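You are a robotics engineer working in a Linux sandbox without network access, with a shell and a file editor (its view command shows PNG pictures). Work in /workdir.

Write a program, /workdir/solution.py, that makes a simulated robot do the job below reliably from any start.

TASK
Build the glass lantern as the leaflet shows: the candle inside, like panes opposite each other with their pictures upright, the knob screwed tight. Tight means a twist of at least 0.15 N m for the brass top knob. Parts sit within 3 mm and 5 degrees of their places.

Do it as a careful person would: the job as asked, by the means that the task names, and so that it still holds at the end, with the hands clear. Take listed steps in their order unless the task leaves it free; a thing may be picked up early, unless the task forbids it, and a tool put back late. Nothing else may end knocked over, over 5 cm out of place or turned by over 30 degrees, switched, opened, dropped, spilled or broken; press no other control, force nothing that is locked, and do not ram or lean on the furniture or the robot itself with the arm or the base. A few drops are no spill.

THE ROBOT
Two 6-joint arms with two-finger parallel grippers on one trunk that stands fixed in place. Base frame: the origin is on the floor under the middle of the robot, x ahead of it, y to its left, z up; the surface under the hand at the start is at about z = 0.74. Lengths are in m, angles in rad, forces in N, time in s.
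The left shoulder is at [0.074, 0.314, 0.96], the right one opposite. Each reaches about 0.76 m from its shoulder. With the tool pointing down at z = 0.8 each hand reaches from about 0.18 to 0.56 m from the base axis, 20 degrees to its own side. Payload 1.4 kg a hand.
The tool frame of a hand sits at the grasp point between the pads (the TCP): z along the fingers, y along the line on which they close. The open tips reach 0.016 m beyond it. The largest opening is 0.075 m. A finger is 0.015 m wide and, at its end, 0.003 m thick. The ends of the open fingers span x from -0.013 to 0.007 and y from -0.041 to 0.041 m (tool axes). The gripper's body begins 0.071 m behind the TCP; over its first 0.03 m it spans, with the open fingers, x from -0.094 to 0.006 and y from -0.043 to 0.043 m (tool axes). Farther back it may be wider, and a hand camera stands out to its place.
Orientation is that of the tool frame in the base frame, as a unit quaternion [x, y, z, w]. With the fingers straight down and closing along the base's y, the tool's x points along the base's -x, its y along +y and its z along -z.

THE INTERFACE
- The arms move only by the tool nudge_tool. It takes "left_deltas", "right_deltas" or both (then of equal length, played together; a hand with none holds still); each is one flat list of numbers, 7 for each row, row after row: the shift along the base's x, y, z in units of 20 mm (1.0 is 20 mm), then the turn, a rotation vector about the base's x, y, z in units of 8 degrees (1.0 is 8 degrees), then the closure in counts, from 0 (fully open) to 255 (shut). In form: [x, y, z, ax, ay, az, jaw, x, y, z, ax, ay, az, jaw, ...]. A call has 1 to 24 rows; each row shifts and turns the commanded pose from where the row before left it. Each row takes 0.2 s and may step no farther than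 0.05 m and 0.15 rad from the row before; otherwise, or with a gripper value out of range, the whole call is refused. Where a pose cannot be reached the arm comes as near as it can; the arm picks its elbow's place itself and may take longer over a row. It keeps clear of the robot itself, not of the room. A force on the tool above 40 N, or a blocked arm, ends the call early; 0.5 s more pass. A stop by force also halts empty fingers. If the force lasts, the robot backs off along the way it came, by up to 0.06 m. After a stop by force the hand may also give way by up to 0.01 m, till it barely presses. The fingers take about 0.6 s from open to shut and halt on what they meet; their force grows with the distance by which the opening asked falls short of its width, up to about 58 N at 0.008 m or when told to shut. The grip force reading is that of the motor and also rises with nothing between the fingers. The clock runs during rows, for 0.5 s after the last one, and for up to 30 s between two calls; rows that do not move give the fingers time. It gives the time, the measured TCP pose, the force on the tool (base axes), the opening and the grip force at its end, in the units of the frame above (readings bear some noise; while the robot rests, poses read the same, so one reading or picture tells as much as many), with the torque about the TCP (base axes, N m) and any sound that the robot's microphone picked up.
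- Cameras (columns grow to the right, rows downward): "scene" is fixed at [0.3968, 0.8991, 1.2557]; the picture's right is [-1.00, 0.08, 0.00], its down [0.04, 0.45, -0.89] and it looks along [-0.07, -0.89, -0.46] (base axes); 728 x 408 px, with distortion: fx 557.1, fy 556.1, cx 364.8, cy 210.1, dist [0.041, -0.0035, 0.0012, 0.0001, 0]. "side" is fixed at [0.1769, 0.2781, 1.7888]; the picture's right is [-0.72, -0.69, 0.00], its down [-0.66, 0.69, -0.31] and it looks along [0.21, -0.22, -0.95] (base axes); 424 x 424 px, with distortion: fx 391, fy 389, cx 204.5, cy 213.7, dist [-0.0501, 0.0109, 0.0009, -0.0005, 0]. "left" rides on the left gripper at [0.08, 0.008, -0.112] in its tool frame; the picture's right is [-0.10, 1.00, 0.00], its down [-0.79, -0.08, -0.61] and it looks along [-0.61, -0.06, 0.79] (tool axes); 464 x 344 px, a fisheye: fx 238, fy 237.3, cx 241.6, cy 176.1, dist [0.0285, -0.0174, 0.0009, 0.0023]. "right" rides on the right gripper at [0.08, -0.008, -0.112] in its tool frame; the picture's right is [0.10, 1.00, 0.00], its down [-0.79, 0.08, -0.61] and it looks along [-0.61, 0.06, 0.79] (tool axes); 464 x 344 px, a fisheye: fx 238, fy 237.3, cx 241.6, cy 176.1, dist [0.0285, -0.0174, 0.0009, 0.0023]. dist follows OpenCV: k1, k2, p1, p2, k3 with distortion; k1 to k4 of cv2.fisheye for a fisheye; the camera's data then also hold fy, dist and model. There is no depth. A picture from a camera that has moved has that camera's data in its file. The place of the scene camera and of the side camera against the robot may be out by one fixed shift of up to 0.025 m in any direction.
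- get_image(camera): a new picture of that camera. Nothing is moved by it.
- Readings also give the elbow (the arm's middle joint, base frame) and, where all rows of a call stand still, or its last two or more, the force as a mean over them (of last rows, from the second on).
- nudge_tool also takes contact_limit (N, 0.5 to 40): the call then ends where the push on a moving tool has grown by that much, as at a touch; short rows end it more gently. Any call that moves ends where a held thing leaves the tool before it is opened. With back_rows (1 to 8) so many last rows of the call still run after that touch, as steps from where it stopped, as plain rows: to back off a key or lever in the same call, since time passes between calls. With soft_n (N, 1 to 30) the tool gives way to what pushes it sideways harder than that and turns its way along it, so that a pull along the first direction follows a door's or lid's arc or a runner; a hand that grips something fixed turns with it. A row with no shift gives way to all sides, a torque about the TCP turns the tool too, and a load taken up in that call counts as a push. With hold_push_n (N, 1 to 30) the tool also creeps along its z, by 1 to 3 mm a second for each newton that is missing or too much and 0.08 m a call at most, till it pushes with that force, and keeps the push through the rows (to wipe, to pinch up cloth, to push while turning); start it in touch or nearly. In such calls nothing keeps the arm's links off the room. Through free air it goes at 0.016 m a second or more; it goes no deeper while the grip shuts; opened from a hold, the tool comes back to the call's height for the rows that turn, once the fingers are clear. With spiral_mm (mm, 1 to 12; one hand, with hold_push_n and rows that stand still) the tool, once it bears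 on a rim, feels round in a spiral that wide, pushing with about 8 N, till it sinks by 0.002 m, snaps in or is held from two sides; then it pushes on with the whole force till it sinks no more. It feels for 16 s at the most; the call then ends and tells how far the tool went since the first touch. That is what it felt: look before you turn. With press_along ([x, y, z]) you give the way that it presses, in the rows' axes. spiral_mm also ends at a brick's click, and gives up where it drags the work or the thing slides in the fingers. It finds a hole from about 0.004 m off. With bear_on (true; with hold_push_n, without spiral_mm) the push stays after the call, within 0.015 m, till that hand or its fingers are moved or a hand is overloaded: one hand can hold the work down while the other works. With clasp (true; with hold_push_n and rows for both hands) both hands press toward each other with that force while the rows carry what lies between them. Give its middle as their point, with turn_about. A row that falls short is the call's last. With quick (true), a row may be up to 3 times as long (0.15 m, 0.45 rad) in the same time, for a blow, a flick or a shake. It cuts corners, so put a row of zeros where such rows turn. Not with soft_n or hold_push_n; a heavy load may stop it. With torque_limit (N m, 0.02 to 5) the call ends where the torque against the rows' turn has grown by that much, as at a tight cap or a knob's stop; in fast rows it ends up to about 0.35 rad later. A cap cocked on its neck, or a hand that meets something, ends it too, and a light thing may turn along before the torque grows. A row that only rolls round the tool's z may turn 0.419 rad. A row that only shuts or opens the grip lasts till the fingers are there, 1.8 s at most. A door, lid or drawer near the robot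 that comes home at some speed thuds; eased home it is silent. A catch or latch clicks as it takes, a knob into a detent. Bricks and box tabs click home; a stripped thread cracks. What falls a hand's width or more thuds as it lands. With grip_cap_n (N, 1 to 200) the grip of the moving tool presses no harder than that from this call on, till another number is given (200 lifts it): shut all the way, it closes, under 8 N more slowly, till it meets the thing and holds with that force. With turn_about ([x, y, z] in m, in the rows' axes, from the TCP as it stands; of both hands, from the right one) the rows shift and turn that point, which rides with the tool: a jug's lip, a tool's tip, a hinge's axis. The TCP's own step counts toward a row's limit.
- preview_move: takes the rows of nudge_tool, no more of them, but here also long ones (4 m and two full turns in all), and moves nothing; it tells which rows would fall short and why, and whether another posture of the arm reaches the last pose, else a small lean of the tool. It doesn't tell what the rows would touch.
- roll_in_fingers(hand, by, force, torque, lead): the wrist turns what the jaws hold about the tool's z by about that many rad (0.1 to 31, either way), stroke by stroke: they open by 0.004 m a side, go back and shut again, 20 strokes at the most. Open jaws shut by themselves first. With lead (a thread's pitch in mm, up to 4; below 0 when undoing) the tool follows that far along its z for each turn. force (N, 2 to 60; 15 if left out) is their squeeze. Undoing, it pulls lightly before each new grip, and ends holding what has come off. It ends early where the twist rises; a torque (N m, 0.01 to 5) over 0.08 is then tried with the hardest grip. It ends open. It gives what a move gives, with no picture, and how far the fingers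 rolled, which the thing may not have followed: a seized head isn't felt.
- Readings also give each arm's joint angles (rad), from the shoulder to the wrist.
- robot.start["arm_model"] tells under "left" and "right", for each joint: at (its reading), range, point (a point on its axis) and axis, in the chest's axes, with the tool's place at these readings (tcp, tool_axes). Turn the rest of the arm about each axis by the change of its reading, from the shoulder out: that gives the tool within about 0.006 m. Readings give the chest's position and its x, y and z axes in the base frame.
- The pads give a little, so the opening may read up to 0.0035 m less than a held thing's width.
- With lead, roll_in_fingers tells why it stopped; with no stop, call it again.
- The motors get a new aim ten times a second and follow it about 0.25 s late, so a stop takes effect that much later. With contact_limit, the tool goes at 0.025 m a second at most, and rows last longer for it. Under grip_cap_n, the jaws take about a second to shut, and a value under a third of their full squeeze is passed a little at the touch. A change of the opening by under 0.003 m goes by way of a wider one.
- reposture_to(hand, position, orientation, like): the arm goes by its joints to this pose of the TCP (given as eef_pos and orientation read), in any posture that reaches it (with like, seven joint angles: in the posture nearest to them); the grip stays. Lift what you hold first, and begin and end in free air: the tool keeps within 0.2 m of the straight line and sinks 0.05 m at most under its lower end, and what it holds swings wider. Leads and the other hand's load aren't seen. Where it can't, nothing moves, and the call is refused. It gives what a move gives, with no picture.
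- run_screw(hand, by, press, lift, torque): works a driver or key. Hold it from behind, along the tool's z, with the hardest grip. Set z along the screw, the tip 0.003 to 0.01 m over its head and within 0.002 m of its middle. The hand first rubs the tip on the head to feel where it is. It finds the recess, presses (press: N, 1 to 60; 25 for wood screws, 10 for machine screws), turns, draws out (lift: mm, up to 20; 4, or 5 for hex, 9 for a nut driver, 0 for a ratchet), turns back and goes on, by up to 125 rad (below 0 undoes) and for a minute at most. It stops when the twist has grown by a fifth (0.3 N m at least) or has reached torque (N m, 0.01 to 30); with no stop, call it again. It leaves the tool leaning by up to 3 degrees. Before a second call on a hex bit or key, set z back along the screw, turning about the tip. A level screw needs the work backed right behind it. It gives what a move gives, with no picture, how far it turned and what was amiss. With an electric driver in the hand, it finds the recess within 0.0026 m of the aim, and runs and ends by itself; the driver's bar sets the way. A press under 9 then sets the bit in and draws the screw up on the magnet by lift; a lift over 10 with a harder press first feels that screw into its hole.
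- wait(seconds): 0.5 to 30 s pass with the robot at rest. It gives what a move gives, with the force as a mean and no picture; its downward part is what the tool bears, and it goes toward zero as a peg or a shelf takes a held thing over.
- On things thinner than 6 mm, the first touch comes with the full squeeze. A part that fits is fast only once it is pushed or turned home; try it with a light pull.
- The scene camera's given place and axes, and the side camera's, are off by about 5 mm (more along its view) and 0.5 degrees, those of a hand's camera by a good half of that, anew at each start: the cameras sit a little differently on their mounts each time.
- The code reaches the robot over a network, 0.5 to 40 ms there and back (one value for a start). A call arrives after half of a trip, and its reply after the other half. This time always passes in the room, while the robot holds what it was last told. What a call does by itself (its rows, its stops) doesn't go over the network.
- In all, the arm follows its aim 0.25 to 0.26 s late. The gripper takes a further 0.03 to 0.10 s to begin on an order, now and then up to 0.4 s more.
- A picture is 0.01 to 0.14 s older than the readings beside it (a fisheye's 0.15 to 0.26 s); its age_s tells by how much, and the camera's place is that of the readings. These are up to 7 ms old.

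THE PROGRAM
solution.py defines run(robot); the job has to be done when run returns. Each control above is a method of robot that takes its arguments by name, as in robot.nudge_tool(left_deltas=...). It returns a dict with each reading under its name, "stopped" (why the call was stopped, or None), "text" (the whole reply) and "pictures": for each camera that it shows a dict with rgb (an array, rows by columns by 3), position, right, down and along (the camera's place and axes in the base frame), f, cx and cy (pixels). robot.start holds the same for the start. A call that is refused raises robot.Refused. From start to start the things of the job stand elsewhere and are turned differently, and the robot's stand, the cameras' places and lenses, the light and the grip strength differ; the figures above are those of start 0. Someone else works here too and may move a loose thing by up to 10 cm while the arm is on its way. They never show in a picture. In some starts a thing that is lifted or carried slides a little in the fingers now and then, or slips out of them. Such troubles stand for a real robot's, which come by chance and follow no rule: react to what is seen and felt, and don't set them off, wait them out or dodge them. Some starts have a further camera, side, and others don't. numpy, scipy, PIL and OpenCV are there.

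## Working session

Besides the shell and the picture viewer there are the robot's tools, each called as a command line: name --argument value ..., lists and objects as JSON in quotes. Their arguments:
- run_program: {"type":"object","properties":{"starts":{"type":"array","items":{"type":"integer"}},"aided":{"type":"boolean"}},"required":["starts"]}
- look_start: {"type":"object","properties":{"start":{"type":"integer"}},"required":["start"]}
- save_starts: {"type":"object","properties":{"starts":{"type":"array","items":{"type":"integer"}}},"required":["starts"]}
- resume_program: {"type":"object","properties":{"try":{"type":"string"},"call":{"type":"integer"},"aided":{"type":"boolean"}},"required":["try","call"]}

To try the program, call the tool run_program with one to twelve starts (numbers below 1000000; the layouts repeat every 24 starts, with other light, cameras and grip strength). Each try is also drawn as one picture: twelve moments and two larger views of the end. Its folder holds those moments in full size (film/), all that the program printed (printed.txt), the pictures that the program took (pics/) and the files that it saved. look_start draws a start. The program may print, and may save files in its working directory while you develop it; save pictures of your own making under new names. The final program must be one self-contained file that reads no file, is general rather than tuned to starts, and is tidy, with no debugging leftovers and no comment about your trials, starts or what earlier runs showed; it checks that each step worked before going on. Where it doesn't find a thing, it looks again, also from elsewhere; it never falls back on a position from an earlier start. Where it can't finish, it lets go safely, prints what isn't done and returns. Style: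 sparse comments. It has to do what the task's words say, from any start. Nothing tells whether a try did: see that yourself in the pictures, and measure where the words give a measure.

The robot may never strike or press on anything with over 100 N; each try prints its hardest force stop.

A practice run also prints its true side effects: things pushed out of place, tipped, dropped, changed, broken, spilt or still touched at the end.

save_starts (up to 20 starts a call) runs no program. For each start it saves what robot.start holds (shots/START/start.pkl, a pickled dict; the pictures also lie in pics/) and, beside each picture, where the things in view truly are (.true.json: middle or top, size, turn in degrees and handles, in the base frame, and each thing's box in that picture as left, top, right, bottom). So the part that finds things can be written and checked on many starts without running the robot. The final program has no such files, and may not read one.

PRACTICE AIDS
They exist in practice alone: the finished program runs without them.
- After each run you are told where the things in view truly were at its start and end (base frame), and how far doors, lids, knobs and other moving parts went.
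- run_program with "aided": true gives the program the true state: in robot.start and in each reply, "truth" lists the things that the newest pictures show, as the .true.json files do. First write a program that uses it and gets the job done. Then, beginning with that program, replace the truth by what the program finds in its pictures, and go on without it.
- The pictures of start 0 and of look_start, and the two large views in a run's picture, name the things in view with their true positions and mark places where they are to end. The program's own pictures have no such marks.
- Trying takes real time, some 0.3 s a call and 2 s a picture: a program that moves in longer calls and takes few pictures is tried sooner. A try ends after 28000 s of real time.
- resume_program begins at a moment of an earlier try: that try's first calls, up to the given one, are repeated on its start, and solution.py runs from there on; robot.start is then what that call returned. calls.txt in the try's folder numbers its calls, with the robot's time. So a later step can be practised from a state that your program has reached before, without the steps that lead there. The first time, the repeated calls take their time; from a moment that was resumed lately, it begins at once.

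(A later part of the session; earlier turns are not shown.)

```bash
cd /workdir; cat src/i_fit.py src/d_arm.py
```

```text
# ---------------------------------------------------------------- fitting parts in

POST_SEATS = [S @ shift(0.05, 0.05, 0.026) for S in turns(4)]
PANE_SEATS = [S @ shift(0, 0.05, 0.026) for S in turns(4)]
CUP_SEAT, CANDLE_SEAT, ROOF_SEAT, COWL_SEAT, KNOB_SEAT = (up(z) for z in (0.014, 0.0175, 0.146, 0.178, 0.194))
THREAD, PITCH = 0.006, 0.001
TIGHT = 0.23  # N m beyond the running friction, well over the 0.15 asked for
Work = collections.namedtuple('Work', 'match quality parts drift debug')


class Fitter(Hands):
    """Lowering a held part into its seat, steered by what the cameras see of both."""

    work_match, proven = 1, ()

    def seated(self):
        return [thing for thing in self.things if thing.seat is not None]

    def set_plinth(self, T):
        self.plinth.pose = T
        for thing in self.seated():
            thing.pose = T @ thing.seat @ thing.play

    def supports(self, thing, seat):
        """The loose parts of the lantern into or onto which this one goes."""
        if thing.name in ('pane', 'roof'):
            return [post for post in self.seated() if post.name == 'post' and norm((post.seat - seat)[:2, 3]) < 0.08]
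        return [self.roof] if thing.name in ('cowl', 'knob') else []

    def target(self, thing, seat):
        """The seat's pose, shifted and turned as the tops of its supports stand."""
        supports = self.supports(thing, seat)
        if not supports:
            return self.plinth.pose @ seat
        due, found = (np.array([apply(inv(seat) @ part.seat @ (part.play if loose else np.eye(4)), part.shape.bounds[1] * Z)
                                for part in supports]) for loose in (False, True))
        turn = np.cross(due, found - due)[:, 2].sum() / ((due[:, :2] ** 2).sum() + 1e-4)
        return self.plinth.pose @ seat @ pose(rz(turn), (found - due).mean(0) * [1, 1, 0])

    def fit_work(self, views, reach, seed=np.eye(4)):
        """One fit of the lantern and its loose parts; a second view may be out of line with the first."""
        was, centre = self.plinth.pose, self.plinth.middle + 0.1 * Z
        base = Link(blend(was, up(TABLE - was[2, 3]) @ levelled(was), 0.2), [0.002, 0.002, 7e-4, 0.004, 0.004, 0.015], seed @ was)
        parts = {self.plinth: [base]}
        for thing in self.seated():
            if thing.name in ('post', 'roof'):
                parts[thing] = [base, Link(thing.seat @ blend(thing.play, np.eye(4), 0.2), [4e-4, 4e-4, 2e-4, 0.004, 0.004, 0.02])]
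        if self.roof in parts and self.cowl.seat is not None:
            parts[self.cowl] = parts[self.roof] + [Link(inv(self.roof.seat) @ self.cowl.seat, [3e-4] * 2 + [1e-4] * 4)]
        drift = [Link(shift(*centre), [0.002] * 3 + [0.008] * 3), Link(shift(*-centre))]
        sights = [(view, thing.shape, drift * (view is not views[0]) + parts[thing], self.others(thing)) for view in views for thing in parts]
        matches, counts = (values.reshape(len(views), -1) for values in adjust(sights, reach)[:2])
        quality = dict(zip(parts, ((matches * counts).sum(0) + 5) / (counts.sum(0) + 10)))
        return Work((matches * counts).sum() / (counts.sum() + 10), quality, parts, drift[0].pose @ drift[1].pose, (sights, matches, counts))

    def sight_work(self, views, fresh=False):
        """Corrects the lantern's pose by the pictures, from several starts if need be; gives how well its parts show."""
        work = self.fit_work(views, 4)
        if fresh or work.match < 0.85 * self.work_match:
            starts = [(8, np.eye(4))] + [(5, shift(*0.005 * S[:3, 0])) for S in turns(6 * (work.match < 0.7))]
            best = max((self.fit_work(views, *start) for start in starts), key=lambda work: work.match)
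            work = best if best.match > work.match + 0.02 else work
            self.work_match = work.match
        self.debug = work.debug
        if max(work.quality[self.plinth], work.quality.get(self.roof, 0)) < 0.45:
            self.plinth.lose('is not where it was')
        for thing, links in list(work.parts.items())[1:]:
            if work.quality[thing] > 0.4:
                thing.play = functools.reduce(np.matmul, [link.pose for link in links[1:]], inv(thing.seat))
        self.set_plinth(work.parts[self.plinth][0].pose)
        for view in views[1:]:
            view.place(inv(work.drift) @ view.drift)
            view.arm.drift = view.drift
        return work.quality

    def watch(self, holder, seat):
        """Brings the free hand to where it sees the held part and its supports from the side."""
        arm, thing = holder.other, holder.held
        lowest, hover = holder.solve(self.plinth.pose @ seat @ inv(holder.grip)), holder.q
        across, hand = holder.tool()[:3, 1], Hand(FULL_OPENING)
        worth = (lambda way: 1) if thing is self.roof else (lambda way: abs(way @ across))
        arm.jaw, places = FULL_OPENING, self.viewpoints(arm, self.supports(thing, seat) + [thing], (0.24, 0.28, 0.33), (10, 22, 34), worth)
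        places = (T for T in places if min([self.clearance(arm, arm.solve(T), hand, alone=False) for holder.q in np.linspace(lowest, hover, 4)]) > 0.015)
        for T in itertools.islice(places, 5):
            with contextlib.suppress(Trouble):
                return self.travel(arm, T, alone=False)
        raise Trouble('the %s cannot be watched' % thing.name)

    def offset(self, arm, seat, first=False, fresh=False):
        """Looks at the held part and the lantern; gives how the part lies against its seat."""
        thing = arm.held
        views = [arm.look()] + [arm.other.look() for _ in range(thing.name in WATCHED)]
        quality = self.sight_work(views, first)
        for support in self.supports(thing, seat) if thing is not self.roof else ():
            faint = quality[support] < 0.3 and support not in self.proven
            if faint and filling(views, support.shape, support.pose, others=self.others(support))[0] < 0.35:
                support.done = False
                raise Trouble('the %s does not show in its place' % support.name)
        if self.sight_held(arm, views, fresh).match < 0.4 and fresh:
            raise Trouble('the %s does not show in the fingers' % thing.name)
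        return untwist(inv(self.target(thing, seat)) @ thing.pose)

    def over(self, arm, seat, place):
        """The tool pose that holds the part at a place relative to its seat."""
        return self.target(arm.held, seat) @ shift(*place) @ inv(arm.grip)

    def align(self, arm, seat, aside):
        """Brings the held part just above its entry, set aside along the line of sight, where the pictures tell least."""
        watched, height = arm.held.name in WATCHED, HOLDS[arm.held.name].entry + 0.005
        self.offset(arm, seat, True, watched)
        miss = aside * unit((inv(self.target(arm.held, seat)) @ arm.tool())[:3, 0] * [1, 1, 0])
        for k in range(4):
            arm.settle(self.over(arm, seat, miss + height * Z), 8e-4, arm.grip[:3, 3])
            off = self.offset(arm, seat, False, watched)
            if norm(off[:2] - miss[:2]) < 0.001 + 1e-4 * k and norm(off[3:]) < 0.012 + 0.003 * k:
                break
        return miss

    def lower(self, arm, seat, miss, attempt):
        """Lowers the held part by stages; tells whether it went home."""
        entry, loose = HOLDS[arm.held.name].entry, arm.held is self.candle
        levels = [entry - depth for depth in (0.007, 0.018, 0.07, 0.105) if entry > depth] + [-0.001 if loose else -0.005]
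        for level in levels:
            if level < entry - 0.04:  # near their feet the posts cannot give way
                arm.slide(self.plinth.pose @ seat @ up(level) @ inv(arm.grip), 0.004, level < 0, contact_limit=16)
            else:
                arm.slide(self.over(arm, seat, miss + level * Z), 0.002 if level > entry - 0.02 else 0.004, level != levels[0], contact_limit=16)
            if arm.held is self.knob:
                return self.caught(arm)
            if loose and level == levels[1] and (inv(self.target(arm.held, seat)) @ arm.held.pose)[2, 3] < 0.008:  # nothing centres it
                arm.settle(self.over(arm, seat, level * Z), 5e-4, arm.grip[:3, 3])
            off = self.offset(arm, seat)
            if off[2] < 0.015 < entry - 0.04:  # drawn out again, a pane could take a post along
                return True
            if not -0.0035 < off[2] < max(level + 0.0065, min(0.005, 0.6 * entry + 4e-4 * attempt)) or norm(off[3:5]) > 0.06:
                return False
        return True

    def insert(self, arm, seat):
        """Takes the held part to its seat; tells whether it went home."""
        thing, entry = arm.held, HOLDS[arm.held.name].entry
        places = [self.over(arm, seat, (entry + HOVER + h * (thing.name in WATCHED)) * Z) for h in (0.02, 0.015, 0.01, 0.005, 0)]
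        self.travel(arm, next((T for T in places if leeway(arm.solve(T)) > 0.01), places[-1]))  # the part may have slid down
        if thing.name in WATCHED:
            self.watch(arm, seat)
        for attempt, aside in enumerate((0, 0, 0.0012, -0.0012, 0.002, -0.002)):
            miss, home = self.align(arm, seat, aside), False
            try:
                home = self.lower(arm, seat, miss, attempt)
            finally:
                if arm.held and not home:
                    rise = entry + 0.008 - (inv(self.target(thing, seat)) @ arm.tool(arm.goal) @ arm.grip)[2, 3]
                    arm.slide(shift(*rise * self.plinth.pose[:3, 2]) @ arm.tool(arm.goal), 0.004, loaded=True)
            if home:
                return True
        return False

    def misfit(self, thing, seat, views):
        """How the part lies against a seat, or None if it does not show there."""
        self.sight_work(views)
        due, views = self.target(thing, seat), views[-1:] if thing.name == 'pane' else views
        fit = Fit(views, thing.shape, due, [0.002] * 3 + [0.02] * 3, 5, self.others(thing))
        filled = filling(views, thing.shape, due, others=self.others(thing))[0] > 0.5
        if fit.count and fit.match > (0.2 if filled and thing is self.knob else 0.4):
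            return untwist(inv(due) @ fit.pose)
        return np.zeros(6) if filled and thing.name == 'pane' else None

    def sits(self, thing, seat, views=()):
        """Whether a part that no hand holds sits in a seat: by these views, or else as seen from two sides."""
        slack = THREAD * Z * (thing is self.knob)
        if norm((self.plinth.pose @ seat - thing.pose)[:3, 3]) > 0.01 or self.holder(thing):
            return False
        for again in (False, True):
            views = self.look_at(self.nearest_arm(thing), [thing], 0.2, 2) if again else views
            off = self.misfit(thing, seat, views) if views else None
            if off is not None and norm((abs(off[:3]) - slack).clip(0)) < 0.0025 + 5e-4 * again and norm(off[3:5]) < rad(4 + again):
                return True
        return False

    def leaning_pane(self):
        """A seated pane that has tipped over in the sockets' play, together with its posts, if there is one."""
        def match(pane, angle):
            tipped = self.plinth.pose @ pane.seat @ pose(rx(angle)) @ inv(pane.seat)
            fits = [Fit(views, POST, tipped @ post.seat, [0.001, 0.001, 5e-4, 0.006, 0.006, 0.02], 4, self.others(post))
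                    for post in self.supports(pane, pane.seat)]
            return sum(fit.match * fit.count for fit in fits) / (sum(fit.count for fit in fits) + 10)

        views = self.look_at(self.right if self.left.held else self.left, self.posts, 0.24, 2)
        if not views:
            return None
        self.sight_work(views, True)
        gains = {pane: max(match(pane, angle) for angle in (-0.1, -0.07, 0.07, 0.1)) - match(pane, 0) for pane in self.panes if pane.done}
        return max(gains, key=gains.get) if max(gains.values()) > 0.05 else None

    def true_walls(self):
        """Sets leaning walls upright by closing the fingers loosely around their panes."""
        for _ in range(3 * any(pane.done for pane in self.panes)):
            pane = self.leaning_pane()
            plan = pane and self.plan(pane, pane.pose, 0, arms=[arm for arm in self.arms if not arm.held])
            if not plan:
                return
            arm, tool, distance = plan.arm, self.plinth.pose @ aligned(pane.seat, inv(self.plinth.pose) @ plan.start, 2) @ plan.grasp, HOLDS['pane'].approach
            arm.jaw = 0.045
            self.travel(arm, back(tool, distance))
            self.close_in(arm, tool, distance)
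            for opening in (0.025, 0.012, 0.005):
                arm.set_jaw(opening)
            self.let_go(arm, 0.015)

    # ---- the knob

    def caught(self, arm):
        """Whether the knob has taken the thread, so that the roof follows a light pull."""
        def heights():
            view = arm.look()
            roof = max((Fit([view], ROOF, self.roof.pose, [0.002] * 3 + [0.01] * 3, 4, self.others(self.roof), up(z) @ self.roof.pose)
                        for z in (0, 0.003)), key=lambda fit: fit.match)
            return np.array([arm.tool()[2, 3], roof.pose[2, 3]])

        down, low = arm.tool(arm.goal), heights()
        while (rise := arm.tool()[2, 3] - low[0]) < 0.0025 and arm.tool(arm.goal)[2, 3] < low[0] + 0.008:
            arm.slide(up(max(0.0015, low[0] + 0.002 - arm.tool(arm.goal)[2, 3])) @ arm.tool(arm.goal), 0.003, loaded=True)
        follows = (heights() - low)[1] > 0.5 * rise
        if follows:
            arm.slide(down, 0.003, loaded=True)
        return follows

    def screw(self):
        """Runs the knob down its thread stroke by stroke and tightens it."""
        knob, grasp = self.knob, grasps(self.knob, 0)[0]

        def at(angle):
            return self.target(knob, knob.seat) @ pose(rz(-angle), -5e-4 * Z) @ grasp

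        def turn(a, b, step, **options):
            return arm.follow([arm.solve(at(angle)) for angle in np.linspace(a, b, int(abs(b - a) / step) + 2)[1:]], True, **options)

        def nearest():
            return min(np.linspace(first, last, 100), key=lambda angle: norm(arm.solve(at(angle)) - arm.q))

        arm = self.holder(knob)
        if arm is None:
            arm, knob.seat = max(itertools.product(self.arms, [knob.seat @ S for S in turns(12)]),
                                 key=lambda pair: leeway(pair[0].solve(back(self.plinth.pose @ pair[1] @ grasp, 0.02))))
        first, last = (max([0] + list(itertools.takewhile(lambda a: leeway(arm.solve(at(way * a))) > 0.06, np.arange(0.1, 4, 0.1)))) * way
                       for way in (-1, 1))
        gripping, arm.held, running = arm.held is knob, None, []
        if not gripping:
            arm.jaw = jaws_for(knob, 0.02)
            self.travel(arm, back(at(0), HOLDS['knob'].approach))
            self.sight_work([arm.look()], True)
            self.close_in(arm, at(0), 0.02)
        for _ in range(int(2 * np.pi * THREAD / PITCH * 1.6 / max(last - first, 0.5)) + 2):
            free = not gripping or turn(nearest(), last, 0.08, rest=0, torque_limit=0.12)
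            running += [arm.torque[2]] * (free and gripping)
            arm.set_jaw(jaws_for(knob, 0.014))
            turn(nearest(), first, 0.14)
            arm.settle(at(first))
            off = self.misfit(knob, knob.seat, [arm.look()])
            if off is None:
                self.let_go(arm, FULL_OPENING)
                knob.lose('does not show between the fingers')
            knob.seat = knob.seat @ up(off[2])
            home, gripping, twists = not free and knob.seat[2, 3] < KNOB_SEAT[2, 3] + 0.0018, True, [0]
            arm.settle(at(first))
            arm.set_jaw(0, grip_cap_n=50 if home else 20)
            for angle in np.arange(first, min(last, first + 1.2), 0.04) if home else ():
                turn(angle, angle + 0.04, 0.04, rest=3)
                twists.append(arm.torque[2] - np.median(running or [0.05]))
                if np.mean(twists[-2:]) > TIGHT:
                    return self.let_go(arm, jaws_for(knob, 0.02))
        self.let_go(arm, FULL_OPENING)
        raise Trouble('the knob does not come tight')


# ---------------------------------------------------------------- arms

# Sections of a finger: z, the far end of its x, and its inner and outer y.
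FINGER = [[(0.016, -0.011, 0, 0.003), (-0.0085, -0.025, 0, 0.0065)],
          [(-0.0085, -0.025, 0, 0.0065), (-0.023, -0.035, 0, 0.012), (-0.05, -0.053, 0, 0.023), (-0.066, -0.066, 0, 0.023)],
          [(0.008, -0.015, 0.002, 0.004), (-0.023, -0.048, 0.002, 0.009)],
          [(-0.023, -0.048, 0.002, 0.009), (-0.046, -0.094, 0.002, 0.016), (-0.066, -0.094, 0.002, 0.023)]]
FINGERS = {side: [Solid([(x, side * y, z) for z, far, *ys in part for x in (far, 0.007) for y in ys]) for part in FINGER] for side in (-1, 1)}
BODY = Solid(corners((-0.094, -0.046, -0.16), (0.01, 0.046, -0.066)))
CAMERA = Solid(corners((0.06, -0.03, -0.145), (0.11, 0.03, -0.1)))
FULL_OPENING = 0.075
FRICTION = np.array([1.6, 5.5, 1.5, 1, 2.6, 2.3]) * 1e-3  # how far each joint stays behind its aim

# What the motors do not read: joint offsets, sag per N m, the camera's twist about the TCP, the whole arm's twist.
USUAL_ERRORS = np.array([0, 0, 0, 0, 0, 0, 0, 1.1, -0.5, 10, 19, 25, 0, 0, 0, 0, -2.5, 0, 0, 0, 2, 0, -19, 0]) * 1e-3
ERROR_SPREAD = np.array([8, 9, 7, 50, 30, 40, 1, 0.4, 0.5, 5, 6, 20, 0.5, 0.6, 0.5, 4, 3.5, 10, 1.2, 1.5, 1, 2.5, 3.5, 1]) * 1e-3


FINGER_RIND = {side: np.vstack([part.rind(step) for part, step in zip(FINGERS[side], (0.005, 0.012, 0.007, 0.01))]) for side in (-1, 1)}
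HAND_RIND = np.vstack([BODY.rind(0.016), CAMERA.rind(0.014)])


def hand_solids(tool, opening, own):
    """What a hand hides from its own camera, or from the other one."""
    fingers = [(FINGERS[side][:2 if own else 4], tool @ shift(0, side * opening / 2, 0), 8e-4 if own else 0.003) for side in (-1, 1)]
    return fingers + [([BODY] if own else [BODY, CAMERA], tool, 0.006)]


def finger_outline(opening):
    shape = Shape(None, 1)
    strokes = [((7.5, 2.5, 11), (7.5, 5.7, -7.5), 8), ((7.5, 10.7, -23), (7.5, 19.8, -45), 8), ((7.5, 22.5, -53), (7.5, 22.3, -64), 4),
               ((-13.1, 0, 8), (-37.9, 0, -30), 14), ((7.5, 0.8, 12.9), (7.5, 2.2, 12.9), 2)]
    for side, (a, b, count) in itertools.product((-1, 1), strokes):
        a, b = ((np.array(p) / 1000 + opening / 2 * Y) * [1, side, 1] for p in (a, b))
        shape.line(a, b, X, step=norm(a - b) / count)
    return shape


class Arm:
    """One arm: its calibration, its motions in true poses, and its camera."""

    drift = np.eye(4)  # brings its view in line with the other arm's while it stands still

    def __init__(self, robot, name):
        self.robot, self.name, self.side = robot, name, 1 if name == 'left' else -1
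        self.set_errors(USUAL_ERRORS)
        self.read(robot.start)
        self.aim = self.goal = self.q
        self.sag, self.drag = np.zeros((2, 6))
        self.parked = self.swept = self.engaged = self.bumped = False
        self.jaw, self.width, self.tint = FULL_OPENING, 0, np.zeros(2)
        self.other = self.held = self.grip = self.plan = self.sighted = None
        self.lens = picture = robot.start['pictures'][name]
        axes = Rotation.from_matrix(np.c_[picture['right'], picture['down'], picture['along']]).as_matrix()
        self.mount = inv(chain(self.side, self.q)[2]) @ pose(axes, picture['position'])

    def read(self, reply):
        self.q = np.delete(reply[self.name + '_joint angles'], 2)
        self.opening = reply[self.name + '_opening']
        self.force, self.torque = np.array(reply[self.name + '_ft_force']), np.array(reply[self.name + '_ft_torque'])

    def set_errors(self, errors):
        self.errors, self.middle = errors, np.array([0.33, 0.3 * self.side, 0.88])
        self.home = joints_for(self.side, pose(DOWN, self.middle)) + errors[:6]
        self.frame = shift(*self.middle) @ twist(errors[18:]) @ shift(*-chain(self.side, self.home)[2][:3, 3])

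    def true(self, q):
        return q + self.errors[:6] + self.errors[6:12] * sag_torques(self.side, q)

    def tool(self, q=None):
        return self.frame @ chain(self.side, self.true(self.q if q is None else q))[2]

    def solve(self, T):
        """The joint readings at which the tool truly has this pose."""
        q = joints_for(self.side, inv(self.frame) @ T) - self.errors[:6]
        return q if leeway(q) < -0.2 else 2 * q + self.errors[:6] - self.true(q)

    def send(self, aims, **options):
        """Runs through joint aims; tells whether all of them were carried out."""
        closure = float(np.clip(255 * (1 - self.jaw / FULL_OPENING), 0, 255))
        rows, reached, self.drift = [], [], np.eye(4)
        for a, b in zip([self.aim] + aims, aims):
            A, B = (chain(self.side, q)[2] for q in (a, b))
            count = int(max(norm((B - A)[:3, 3]) / 0.045, norm(rotvec(B[:3, :3] @ A[:3, :3].T)) / 0.14)) + 1
            rows += [[*(B - A)[:3, 3] / 0.02 / count, *rotvec(B[:3, :3] @ A[:3, :3].T) / rad(8) / count, closure]] * count
            reached += [a + (b - a) * (k + 1) / count for k in range(count)]
        for first in range(0, len(rows), 24):
            reply = self.robot.nudge_tool(**{self.name + '_deltas': np.ravel(rows[first:first + 24]).tolist()}, **options)
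            self.aim = reached[first:first + 24][-1]
            self.read(reply)
            if self.held:
                self.held.pose = self.tool() @ self.grip
            short = reply['stopped'] or 'out of reach' in reply['text']
            if short:
                self.aim = self.goal = self.q
                self.bumped |= 'force' in str(reply['stopped']) and not options
            if short and self.held:
                self.read(self.robot.wait(seconds=1))
            if self.held and (self.opening < 0.4 * self.width or 'left the tool' in reply['text']):
                thing, self.held = self.held, None
                thing.fallen = True
                thing.lose('slipped out of the fingers')
            if short:
                return False
        return True

    def follow(self, path, loaded=False, rest=1, **options):
        """Follows joint readings, making up for sag and friction; in contact (loaded), for the sag last seen in free air."""
        if not loaded:
            change = self.aim - self.q - FRICTION * self.drag - self.sag
            self.sag, self.goal = self.sag + change * (0.65 if norm(change) < 0.035 else 1), self.q
        aims = []
        for q in path:
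            self.drag, self.goal = np.clip(self.drag + (q - self.goal) / 0.003, -1, 1), q
            aims.append(np.clip(q + self.sag + FRICTION * self.drag, LOWEST, HIGHEST))
        return self.send(aims + aims[-1:] * rest, **options)

    def line(self, A, B, step):
        turn = norm(rotvec(A[:3, :3].T @ B[:3, :3]))
        count = int(max(norm((B - A)[:3, 3]) / step, turn / min(0.1, 6 * step))) + 1
        poses = [blend(A, B, (k + 1) / count) for k in range(count)]
        solved = [np.clip(self.solve(T), LOWEST, HIGHEST) for T in poses]
        if max(norm(untwist(inv(T) @ self.tool(q)) * [1, 1, 1, 0.1, 0.1, 0.1]) for T, q in zip(poses, solved)) > 0.007:
            raise Trouble('a straight move is out of reach')
        return solved

    def slide(self, T, step=0.01, loaded=False, **options):
        return self.follow(self.line(self.tool(self.goal if loaded else self.q), T, step), loaded, **options)

    def settle(self, T, within=0.001, tip=np.zeros(3)):
        """Corrects until a point of the tool lies where this pose has it; the height matters less."""
        start, sag = self.q, self.sag
        for _ in range(8):
            off = apply(self.tool(), tip) - apply(T, tip)
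            if norm(off[:2]) < within and abs(off[2]) < within + 0.001:
                break
            if not self.slide(T) and self.bumped or norm(self.force) > 11:
                self.sag, self.bumped = sag, True
                self.follow([start], loaded=True)
                raise Trouble('the %s hand has met something' % self.name)

    def set_jaw(self, opening, **options):
        self.jaw = opening
        self.send([self.aim] * 3, **options)

    def look(self):
        return View(self.robot.get_image(camera=self.name)['pictures'][self.name], self)

    def foresee(self, q):
        """The view that the camera would have at these joint readings, with the jaws open."""
        view = View(self.lens, self)
        view.q, view.opening = q, self.opening if self.held else FULL_OPENING
        view.place()
        return view

    def find_fingers(self, views):
        """Corrects the camera's place on the hand by where the fingers show."""
        offsets = []
        for view in views:
            view.blockers, shape = [], finger_outline(view.opening)
            fits = [Fit([view], shape, view.tool, [0.003] * 3 + [1e-5] * 3, 6, seed=view.tool @ shift(x, y, 0))
                    for x in (-0.004, 0, 0.004) for y in (-0.002, 0.002)]
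            offsets.append((inv(view.tool) @ max(fits, key=lambda fit: fit.match).pose)[:3, 3])
        self.mount = shift(*-np.median(offsets, 0)) @ self.mount
        for view in views:
            view.place()
```

```bash
cd /workdir; cat dev/mk.sh dev/trace.py dev/sm.sh dev/lg.sh dev/tr.py dev/ed.py
```

```text
#!/bin/bash
# usage: mk.sh until [extra files]
cd /workdir; U=${1:-99}; shift
(cat src/*.py dev/trace.py; echo "UNTIL=$U"; [ $# -gt 0 ] && cat "$@") > solution.py; python -m py_compile solution.py


# ================= dev only
import pickle,sys,os,time,glob,traceback,json
np.set_printoptions(precision=1,suppress=True,linewidth=220)
SHAPES={'plinth':PLINTH,'roof':ROOF,'post':POST,'rack':RACK,'board':BOARD,'pane0':PANES[0],'pane1':PANES[1],'cup':CUP,'candle':CANDLE,'cowl':COWL,'knob':KNOB}
TRUE={'lantern plinth':'plinth','lantern roof':'roof','pane board':'rack','roof board':'board','grooved post':'post','starfish pane':'pane','sand dollar pane':'pane','brass candle cup':'cup','stub candle':'candle','copper cowl':'cowl','brass top knob':'knob'}
CLASSES={c.__name__:c for c in(Thing,Arm,Calibration,View,Builder,Shape,Solid,Fit)}
def shape_name(s): return next((k for k,v in SHAPES.items() if v is s),None)
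def _plan(*a): return Plan(*a)
def _new(n): return object.__new__(CLASSES[n])
class Pk(pickle.Pickler):
    def persistent_id(s,o):
        if isinstance(o,Rec): return 'robot'
        if isinstance(o,Shape) and shape_name(o): return 'S'+shape_name(o)
        if o is _new: return 'new'
        if o is _plan: return 'plan'
    def reducer_override(s,o):
        if type(o).__name__=='Plan': return _plan,tuple(o)
        if type(o).__name__ in CLASSES:
            d=o.__dict__
            if isinstance(o,View): d={k:v for k,v in d.items() if k in('arm','q','opening','call')}
            return _new,(type(o).__name__,),d
        return NotImplemented
def restore(f,robot):
    u=pickle.Unpickler(open(f,'rb'));u.persistent_load=lambda i:robot if i=='robot' else _new if i=='new' else _plan if i=='plan' else SHAPES[i[1:]];return u.load()
class Rec:
    def __init__(s,robot): s._r=robot;s.start=robot.start;s.Refused=robot.Refused;s.n=0;s.last=robot.start;s.truth=[];s.moves=[]
    def __getattr__(s,n):
        f=getattr(s._r,n)
        def g(**k):
            r=f(**k);s.n+=1
            if n=='get_image': s.truth=r.get('truth') or []
            else:
                s.last=r;s.moves.append((s.n,n,k,{a:b for a,b in r.items() if a not in('pictures','truth')}))
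                if r.get('stopped') or n!='nudge_tool' or any(w in r['text'] for w in('reach','sound','heard','click','thud')): log('  !!',n,r.get('stopped'),'|',' '.join(l for l in r['text'].split('\n') if not l.startswith(('left_','right_','chest','clock')))[:420])
            return r
        return g
R=None;LOG=None;VIEWS=[];DRAWN=[]
def log(*a): print('%d'%R.n,*a,file=LOG,flush=True)
def err(t):
    c=[x for x in R.truth if TRUE.get(x['name'])==t.name]
    if not c: return ''
    m=apply(t.pose,np.array([0,0,{'plinth':.013,'roof':.029,'candle':.0185}.get(t.name,t.shape.middle[2])]));x=min(c,key=lambda x:norm(m-x['centre']))
    return 'err%s t%.0f/%d'%(nums((m-x['centre'])*1e3),np.degrees(lean(t.pose)),x['tilt'])
def nums(x): return '['+' '.join('%.1f'%v for v in x)+']'
def mm(T): x=untwist(T);return nums(x[:3]*1e3)+nums(np.degrees(x[3:]))
def terr(t):
    c=[x for x in R.truth if TRUE.get(x['name'])==t.name]
    if not c: return None,0
    m=apply(t.pose,np.array([0,0,{'plinth':.013,'roof':.029,'candle':.0185}.get(t.name,t.shape.middle[2])]));x=min(c,key=lambda x:norm(m-x['centre']));return (m-x['centre'])*1e3,x['tilt']
def rel(t):
    (a,k),(b,_)=terr(t),terr(B.plinth)
    return '' if a is None or b is None else 'rel%s t%d'%(nums((a-b)@(B.plinth.pose@SEAT)[:3,:3]),k)
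def wrap(cls,name,after):
    f=getattr(cls,name,None)
    if f is None: return
    def g(s,*a,**k):
        t=time.process_time();r=f(s,*a,**k);after(s,r,time.process_time()-t,*a,**k);return r
    setattr(cls,name,g)
def drawn(v,t,T=None): DRAWN.append((v.call,shape_name(t.shape),inv(v.tool)@(t.pose if T is None else T)))
def w_look(s,v,dt):
    v.call=R.n;VIEWS.append(dict(call=R.n,side=s.side,q=v.q,opening=v.opening,errors=s.errors,mount=s.mount,tint=s.tint,truth=R.truth,held=s.held and s.held.name,grip=s.grip,tool=v.tool,other_hand=[x[1:] for x in v.other_hand],things=[(t.name,shape_name(t.shape),t.pose) for t in B.things+B.boards],pic=dict(f=v.focal[0],fy=v.focal[1],cx=v.centre[0],cy=v.centre[1],dist=v.dist[:-1][::-1])))
wrap(Arm,'look',w_look)
_search=search
def search(*a,**k):
    global LASTFIT
    LASTFIT=_search(*a,**k);return LASTFIT
def w_resight(s,r,dt,t,views,*a,**k): views and drawn(views[-1],t,LASTFIT.pose);log('  resight',t.name,r,'m%.2f f%.2f n%d'%(LASTFIT.match,LASTFIT.fill,LASTFIT.count),err(t),'%.1fs'%dt)
wrap(Builder,'resight',w_resight)
def w_held(s,f,dt,arm,vs,*a,**k):
    t=arm.held;[drawn(v,t) for v in vs];g='m%d n%d g'%(f.match*100,f.count)+mm(inv(arm.grip)@pose(DOWN))
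    if SEAT is None: log('  held',t.name,g,'op%.1f'%(arm.opening*1e3),err(t))
    else: log('  work',WORK,'off'+mm(inv(s.target(t,SEAT))@t.pose),rel(t),g)
wrap(Builder,'sight_held',w_held)
_work=Builder.sight_work
def sight_work(s,views,*a,**k):
    global WORK
    try: return _work(s,views,*a,**k)
    finally:
        sights,M,C=s.debug;del s.debug
        for v,sh,links,_ in sights: DRAWN.append((v.call,shape_name(sh),inv(v.tool)@functools.reduce(np.matmul,[l.pose for l in links[2*(v is not views[0]):]])))
        WORK=' | '.join(' '.join('%d'%(m*100) if c>15 else '-' for m,c in zip(*x)) for x in zip(M,C))
        if SEAT is None or s.plinth.lost: log('  work',WORK,err(s.plinth))
Builder.sight_work=sight_work
SEAT=None;_insert=Builder.insert
def insert(s,arm,seat,*a,**k):
    global SEAT
    SEAT=seat;log(' insert',arm.held.name)
    try: r=_insert(s,arm,seat,*a,**k)
    finally: SEAT=None
    log(' inserted',arm.held and mm(inv(s.plinth.pose@seat)@arm.held.pose),'F',arm.force);SEAT=None;return r
Builder.insert=insert
def w_slide(s,r,dt,T,*a,**k):
    if SEAT is not None and s.held is not None and a and a[0]<.0045: log('    slide',mm(inv(B.plinth.pose@SEAT)@s.held.pose),'aim z %.1f'%((inv(B.plinth.pose@SEAT)@T@s.grip)[2,3]*1e3),'F',s.force)
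wrap(Arm,'slide',w_slide)
_pick=Builder.pick
def pick(s,t,p): log(' pick',t.name,'%s cost %.2f pitch %.0f lean %s'%(p.arm.name,p.cost,np.degrees(np.arctan2(-p.grasp[0,2],-p.grasp[2,2])),p.lean));return _pick(s,t,p)
Builder.pick=pick
def w_misfit(s,r,dt,t,seat,views):
    for v in views: drawn(v,t,LASTF.pose)
    log('  misfit',t.name,'m%.2f n%d'%(LASTF.match,LASTF.count),mm(inv(s.target(t,seat))@LASTF.pose),'true',truerel(t,seat))
wrap(Builder,'misfit',w_misfit)
wrap(Builder,'leaning_pane',lambda s,r,dt:log('  leaning',r and s.panes.index(r),'%.1fs'%dt,'true',[x['tilt'] for x in R.truth if x['name']=='grooved post']))
wrap(Builder,'caught',lambda s,r,dt,a:log('  caught',r))
def w_Fit(s,*a,**k):
    global LASTF
    LASTF=s
wrap(Fit,'__init__',w_Fit)
wrap(Builder,'locate',lambda s,r,dt,t,v:log('  locate',t.name,r,len(v),err(t),'%.1fs'%dt))
wrap(Builder,'set_down',lambda s,r,dt,a,g:log('  set down at',nums(g[:3,3]*1e3)))
def truerel(t,seat):
    c=[x for x in R.truth if TRUE.get(x['name'])==t.name];p=[x for x in R.truth if x['name']=='lantern plinth']
    if not c or not p: return ''
    m=apply(seat,np.array([0,0,{'roof':.029,'candle':.0185}.get(t.name,t.shape.middle[2])-.013]));m=B.plinth.pose[:3,:3]@m+p[0]['centre'];x=min(c,key=lambda x:norm(m-x['centre']));return nums((x['centre']-m)*1e3)+' t%d'%x['tilt']
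def w_follow(s,r,dt,path,loaded=False,**k):
    if 'torque_limit' in k or k.get('rest')==3: log('    turn',r,len(path),'T %.2f'%s.torque[2])
wrap(Arm,'follow',w_follow)
_follow=Arm.follow
def follow(s,path,loaded=False,**k):
    q0,d0=s.q,s.drag;r=_follow(s,path,loaded,**k);FOLLOW.append((R.n,s.side,loaded,len(path),q0,d0,s.goal,s.aim,s.drag,s.q,s.force,bool(s.held)));return r
FOLLOW=[];Arm.follow=follow
wrap(Builder,'route',lambda s,r,dt,*a:(len(r)>1 or dt>1) and log('  route',len(r),'%.1fs'%dt))
wrap(Builder,'sites',lambda s,r,dt,*a,**k:log(' sites',len(r),[('%.2f'%x[0],[t.name for t in x[1]],mm(x[-1])) for x in r[:1]],'%.1fs'%dt))
def patch(B):
    import copy
    B.left.other,B.right.other=B.right,B.left
    for t in B.things+B.boards+B.fixtures: t.__dict__.setdefault('play',np.eye(4));t.__dict__.setdefault('lost',False);t.__dict__.setdefault('fallen',False)
    for a in B.arms:
        a.__dict__.setdefault('sag',a.__dict__.get('bias'));a.__dict__.setdefault('drag',np.zeros(6));a.__dict__.setdefault('goal',a.q);a.__dict__.setdefault('swept',True);a.__dict__.setdefault('plan',None);a.__dict__.setdefault('engaged',False);a.__dict__.setdefault('bumped',False);a.__dict__.setdefault('sighted',None)
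        if not hasattr(a,'lens'): a.lens=pickle.load(open('/workdir/runs/006_start32/log.pkl','rb'))[0][2]['pictures'][a.name]
def run(robot):
    global R,LOG,B
    cv2.setNumThreads(1);R=Rec(robot);LOG=open('log.txt','w');cfg=dict(until=UNTIL);first=0
    key=lambda r:np.r_[r['left_joint angles'],r['right_joint angles']]
    if robot.start['clock']>0:
        I=[pickle.load(open(f,'rb')) for f in glob.glob('/workdir/dev/states/*.idx')];i=min(I,key=lambda i:norm(i['key']-key(robot.start))+abs(i['clock']-robot.start['clock'])*1e-4)
        assert norm(i['key']-key(robot.start))<.02
        B=restore(i['file'],R);patch(B);R.n=i['call'];first=i['step'];log('RESUMED',i['file'],norm(i['key']-key(robot.start)))
    else: B=Builder(R)
    k=-1
    def attempt(s,step):
        nonlocal k
        k=s.surveyed+s.placed+sum(t.done for t in s.things)
        if k>=cfg['until']: raise KeyboardInterrupt
        t0=time.process_time()
        try: _attempt(s,step)
        except Exception as e:
            if not isinstance(e,Trouble): log('Error',traceback.format_exc()[-900:])
            raise
        k=s.surveyed+s.placed+sum(t.done for t in s.things)-1;f=os.path.abspath('state%d.pkl'%(k+1))
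        Pk(open(f,'wb')).dump(B);call=R.moves[-1][0]
        pickle.dump(dict(file=f,key=key(R.last),clock=R.last['clock'],call=call,step=k+1),open('/workdir/dev/states/%s_%d.idx'%(os.path.basename(os.getcwd()),k+1),'wb'))
        log('STEP',k,'done; resume at call',call,'clock %.0f cpu %.0f'%(R.last['clock'],time.process_time()-t0))
        if k==0: log(*[t.name+' '+err(t)+' LOST'*t.lost+';' for t in B.things if t.name not in('post','pane')])
    _attempt=Builder.attempt;Builder.attempt=attempt
    try:
        if robot.start['clock']>0 and not hasattr(B,'placed'):
            B.surveyed,B.placed=True,first>1;B.sides=B.choose_sides(B.plinth.pose)[1]
            for t in B.things: t.done=t.seat is not None;t.arm=None
        r=B.build();B.withdraw();print('FAILED %d %s'%(k,r) if r else 'ended');log('END',r)
    except BaseException as e:
        log(traceback.format_exc()[-900:]);print('FAILED',k,repr(e));Pk(open('statefail.pkl','wb')).dump(B)
    finally: pickle.dump((VIEWS,DRAWN,R.moves),open('trace.pkl','wb'));pickle.dump(FOLLOW,open('follow.pkl','wb'))
_print=print
def print(*a,**k):
    _print(*a,**k)
    if not k and LOG is not None and LOG is not sys.stdout and str(a[0]).startswith('Trying'): log('TROUBLE',*a)
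#!/bin/bash
# usage: sm.sh first last : summary of runs
for d in /workdir/runs/*; do n=$(basename $d | cut -c1-3); if [ $((10#$n)) -ge $1 ] && [ $((10#$n)) -le ${2:-999} ]; then
echo "== $(basename $d) $(grep STEP $d/log.txt | awk '{printf "%s:%s ",$3,$8}')"; grep -E "TROUBLE|!!|Error|END [^N]" $d/log.txt | grep -v "torque grew" | sed 's/TROUBLE Trying again://; s/nudge_tool //' | cut -c1-${W:-130} | head -${N:-14}; fi; done
#!/bin/bash
# usage: lg.sh RUN [grep -v pattern]
cat /workdir/runs/$1*/log.txt | grep -v -E "route |${2:-NOTHING}" | cut -c1-${W:-190}
# python dev/tr.py RUN out cols zoom box call...   overlays of fits on a run's pictures
import sys,types
exec(open('/workdir/dev/lib.py').read())
SH={'plinth':PLINTH,'roof':ROOF,'post':POST,'rack':RACK,'board':BOARD,'pane0':PANES[0],'pane1':PANES[1],'cup':CUP,'candle':CANDLE,'cowl':COWL,'knob':KNOB}
class Trace:
    def __init__(s,run):
        s.dir=glob.glob(f'/workdir/runs/{run}*')[0];V,s.drawn,s.moves=pickle.load(open(s.dir+'/trace.pkl','rb'));s.V={v['call']:v for v in V}
        F=[f for f in sorted(glob.glob(s.dir+'/pics/*.png'),key=lambda f:int(f.split('/')[-1].split('_')[0])) if not f.split('/')[-1].startswith('000_')];s.files=dict(zip(sorted(s.V),F[-len(V):]))
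    def view(s,c):
        d=s.V[c];a=object.__new__(Arm);a.side=d['side'];a.set_errors(d['errors']);a.mount,a.tint,a.q,a.opening=d['mount'],d['tint'],d['q'],d['opening'];a.grip=d['grip'];a.other=types.SimpleNamespace(tool=lambda:d['other_hand'][2][0] if 'other_hand' in d else shift(9,9,9),opening=norm((d['other_hand'][0][0]-d['other_hand'][1][0])[:3,3]) if 'other_hand' in d else 0)
        v=View(dict(d['pic'],rgb=cv2.imread(s.files[c])[...,::-1].copy()),a);v.things=[Thing(n,SH[k],T) for n,k,T in d['things']];v.truth=d['truth'];v.held=d['held'];v.call=c
        v.fits=[(SH[k],v.tool@T) for cc,k,T in s.drawn if cc==c];return v
if sys.argv[0].endswith('tr.py'):
    t=Trace(sys.argv[1]);z=float(sys.argv[4]);box=int(sys.argv[5]);ims=[];C=[(0,255,0),(255,0,255),(255,255,0),(0,0,255)]
    for c in sys.argv[6:]:
        v=t.view(int(c.rstrip('rc')));ims.append(draw(v,[] if c[-1]=='r' else [(sh,T,C[i%4],[x for x in v.things if norm(x.middle-apply(T,sh.middle))>.012 and x.name!='board']) for i,(sh,T) in enumerate(v.fits)],z,box))
    mont(ims,int(sys.argv[3]),'/workdir/v/'+sys.argv[2]+'.png',1,sys.argv[6:])
def sub(p,*pairs):
    p='/workdir/'+p;s=open(p).read()
    for a,b in pairs:
        assert s.count(a)==1,(p,a,s.count(a));s=s.replace(a,b)
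    open(p,'w').write(s)
def between(p,a,b,new):
    p='/workdir/'+p;s=open(p).read();i=s.index(a);j=s.index(b,i+1) if b else len(s);open(p,'w').write(s[:i]+new+s[j:])
```

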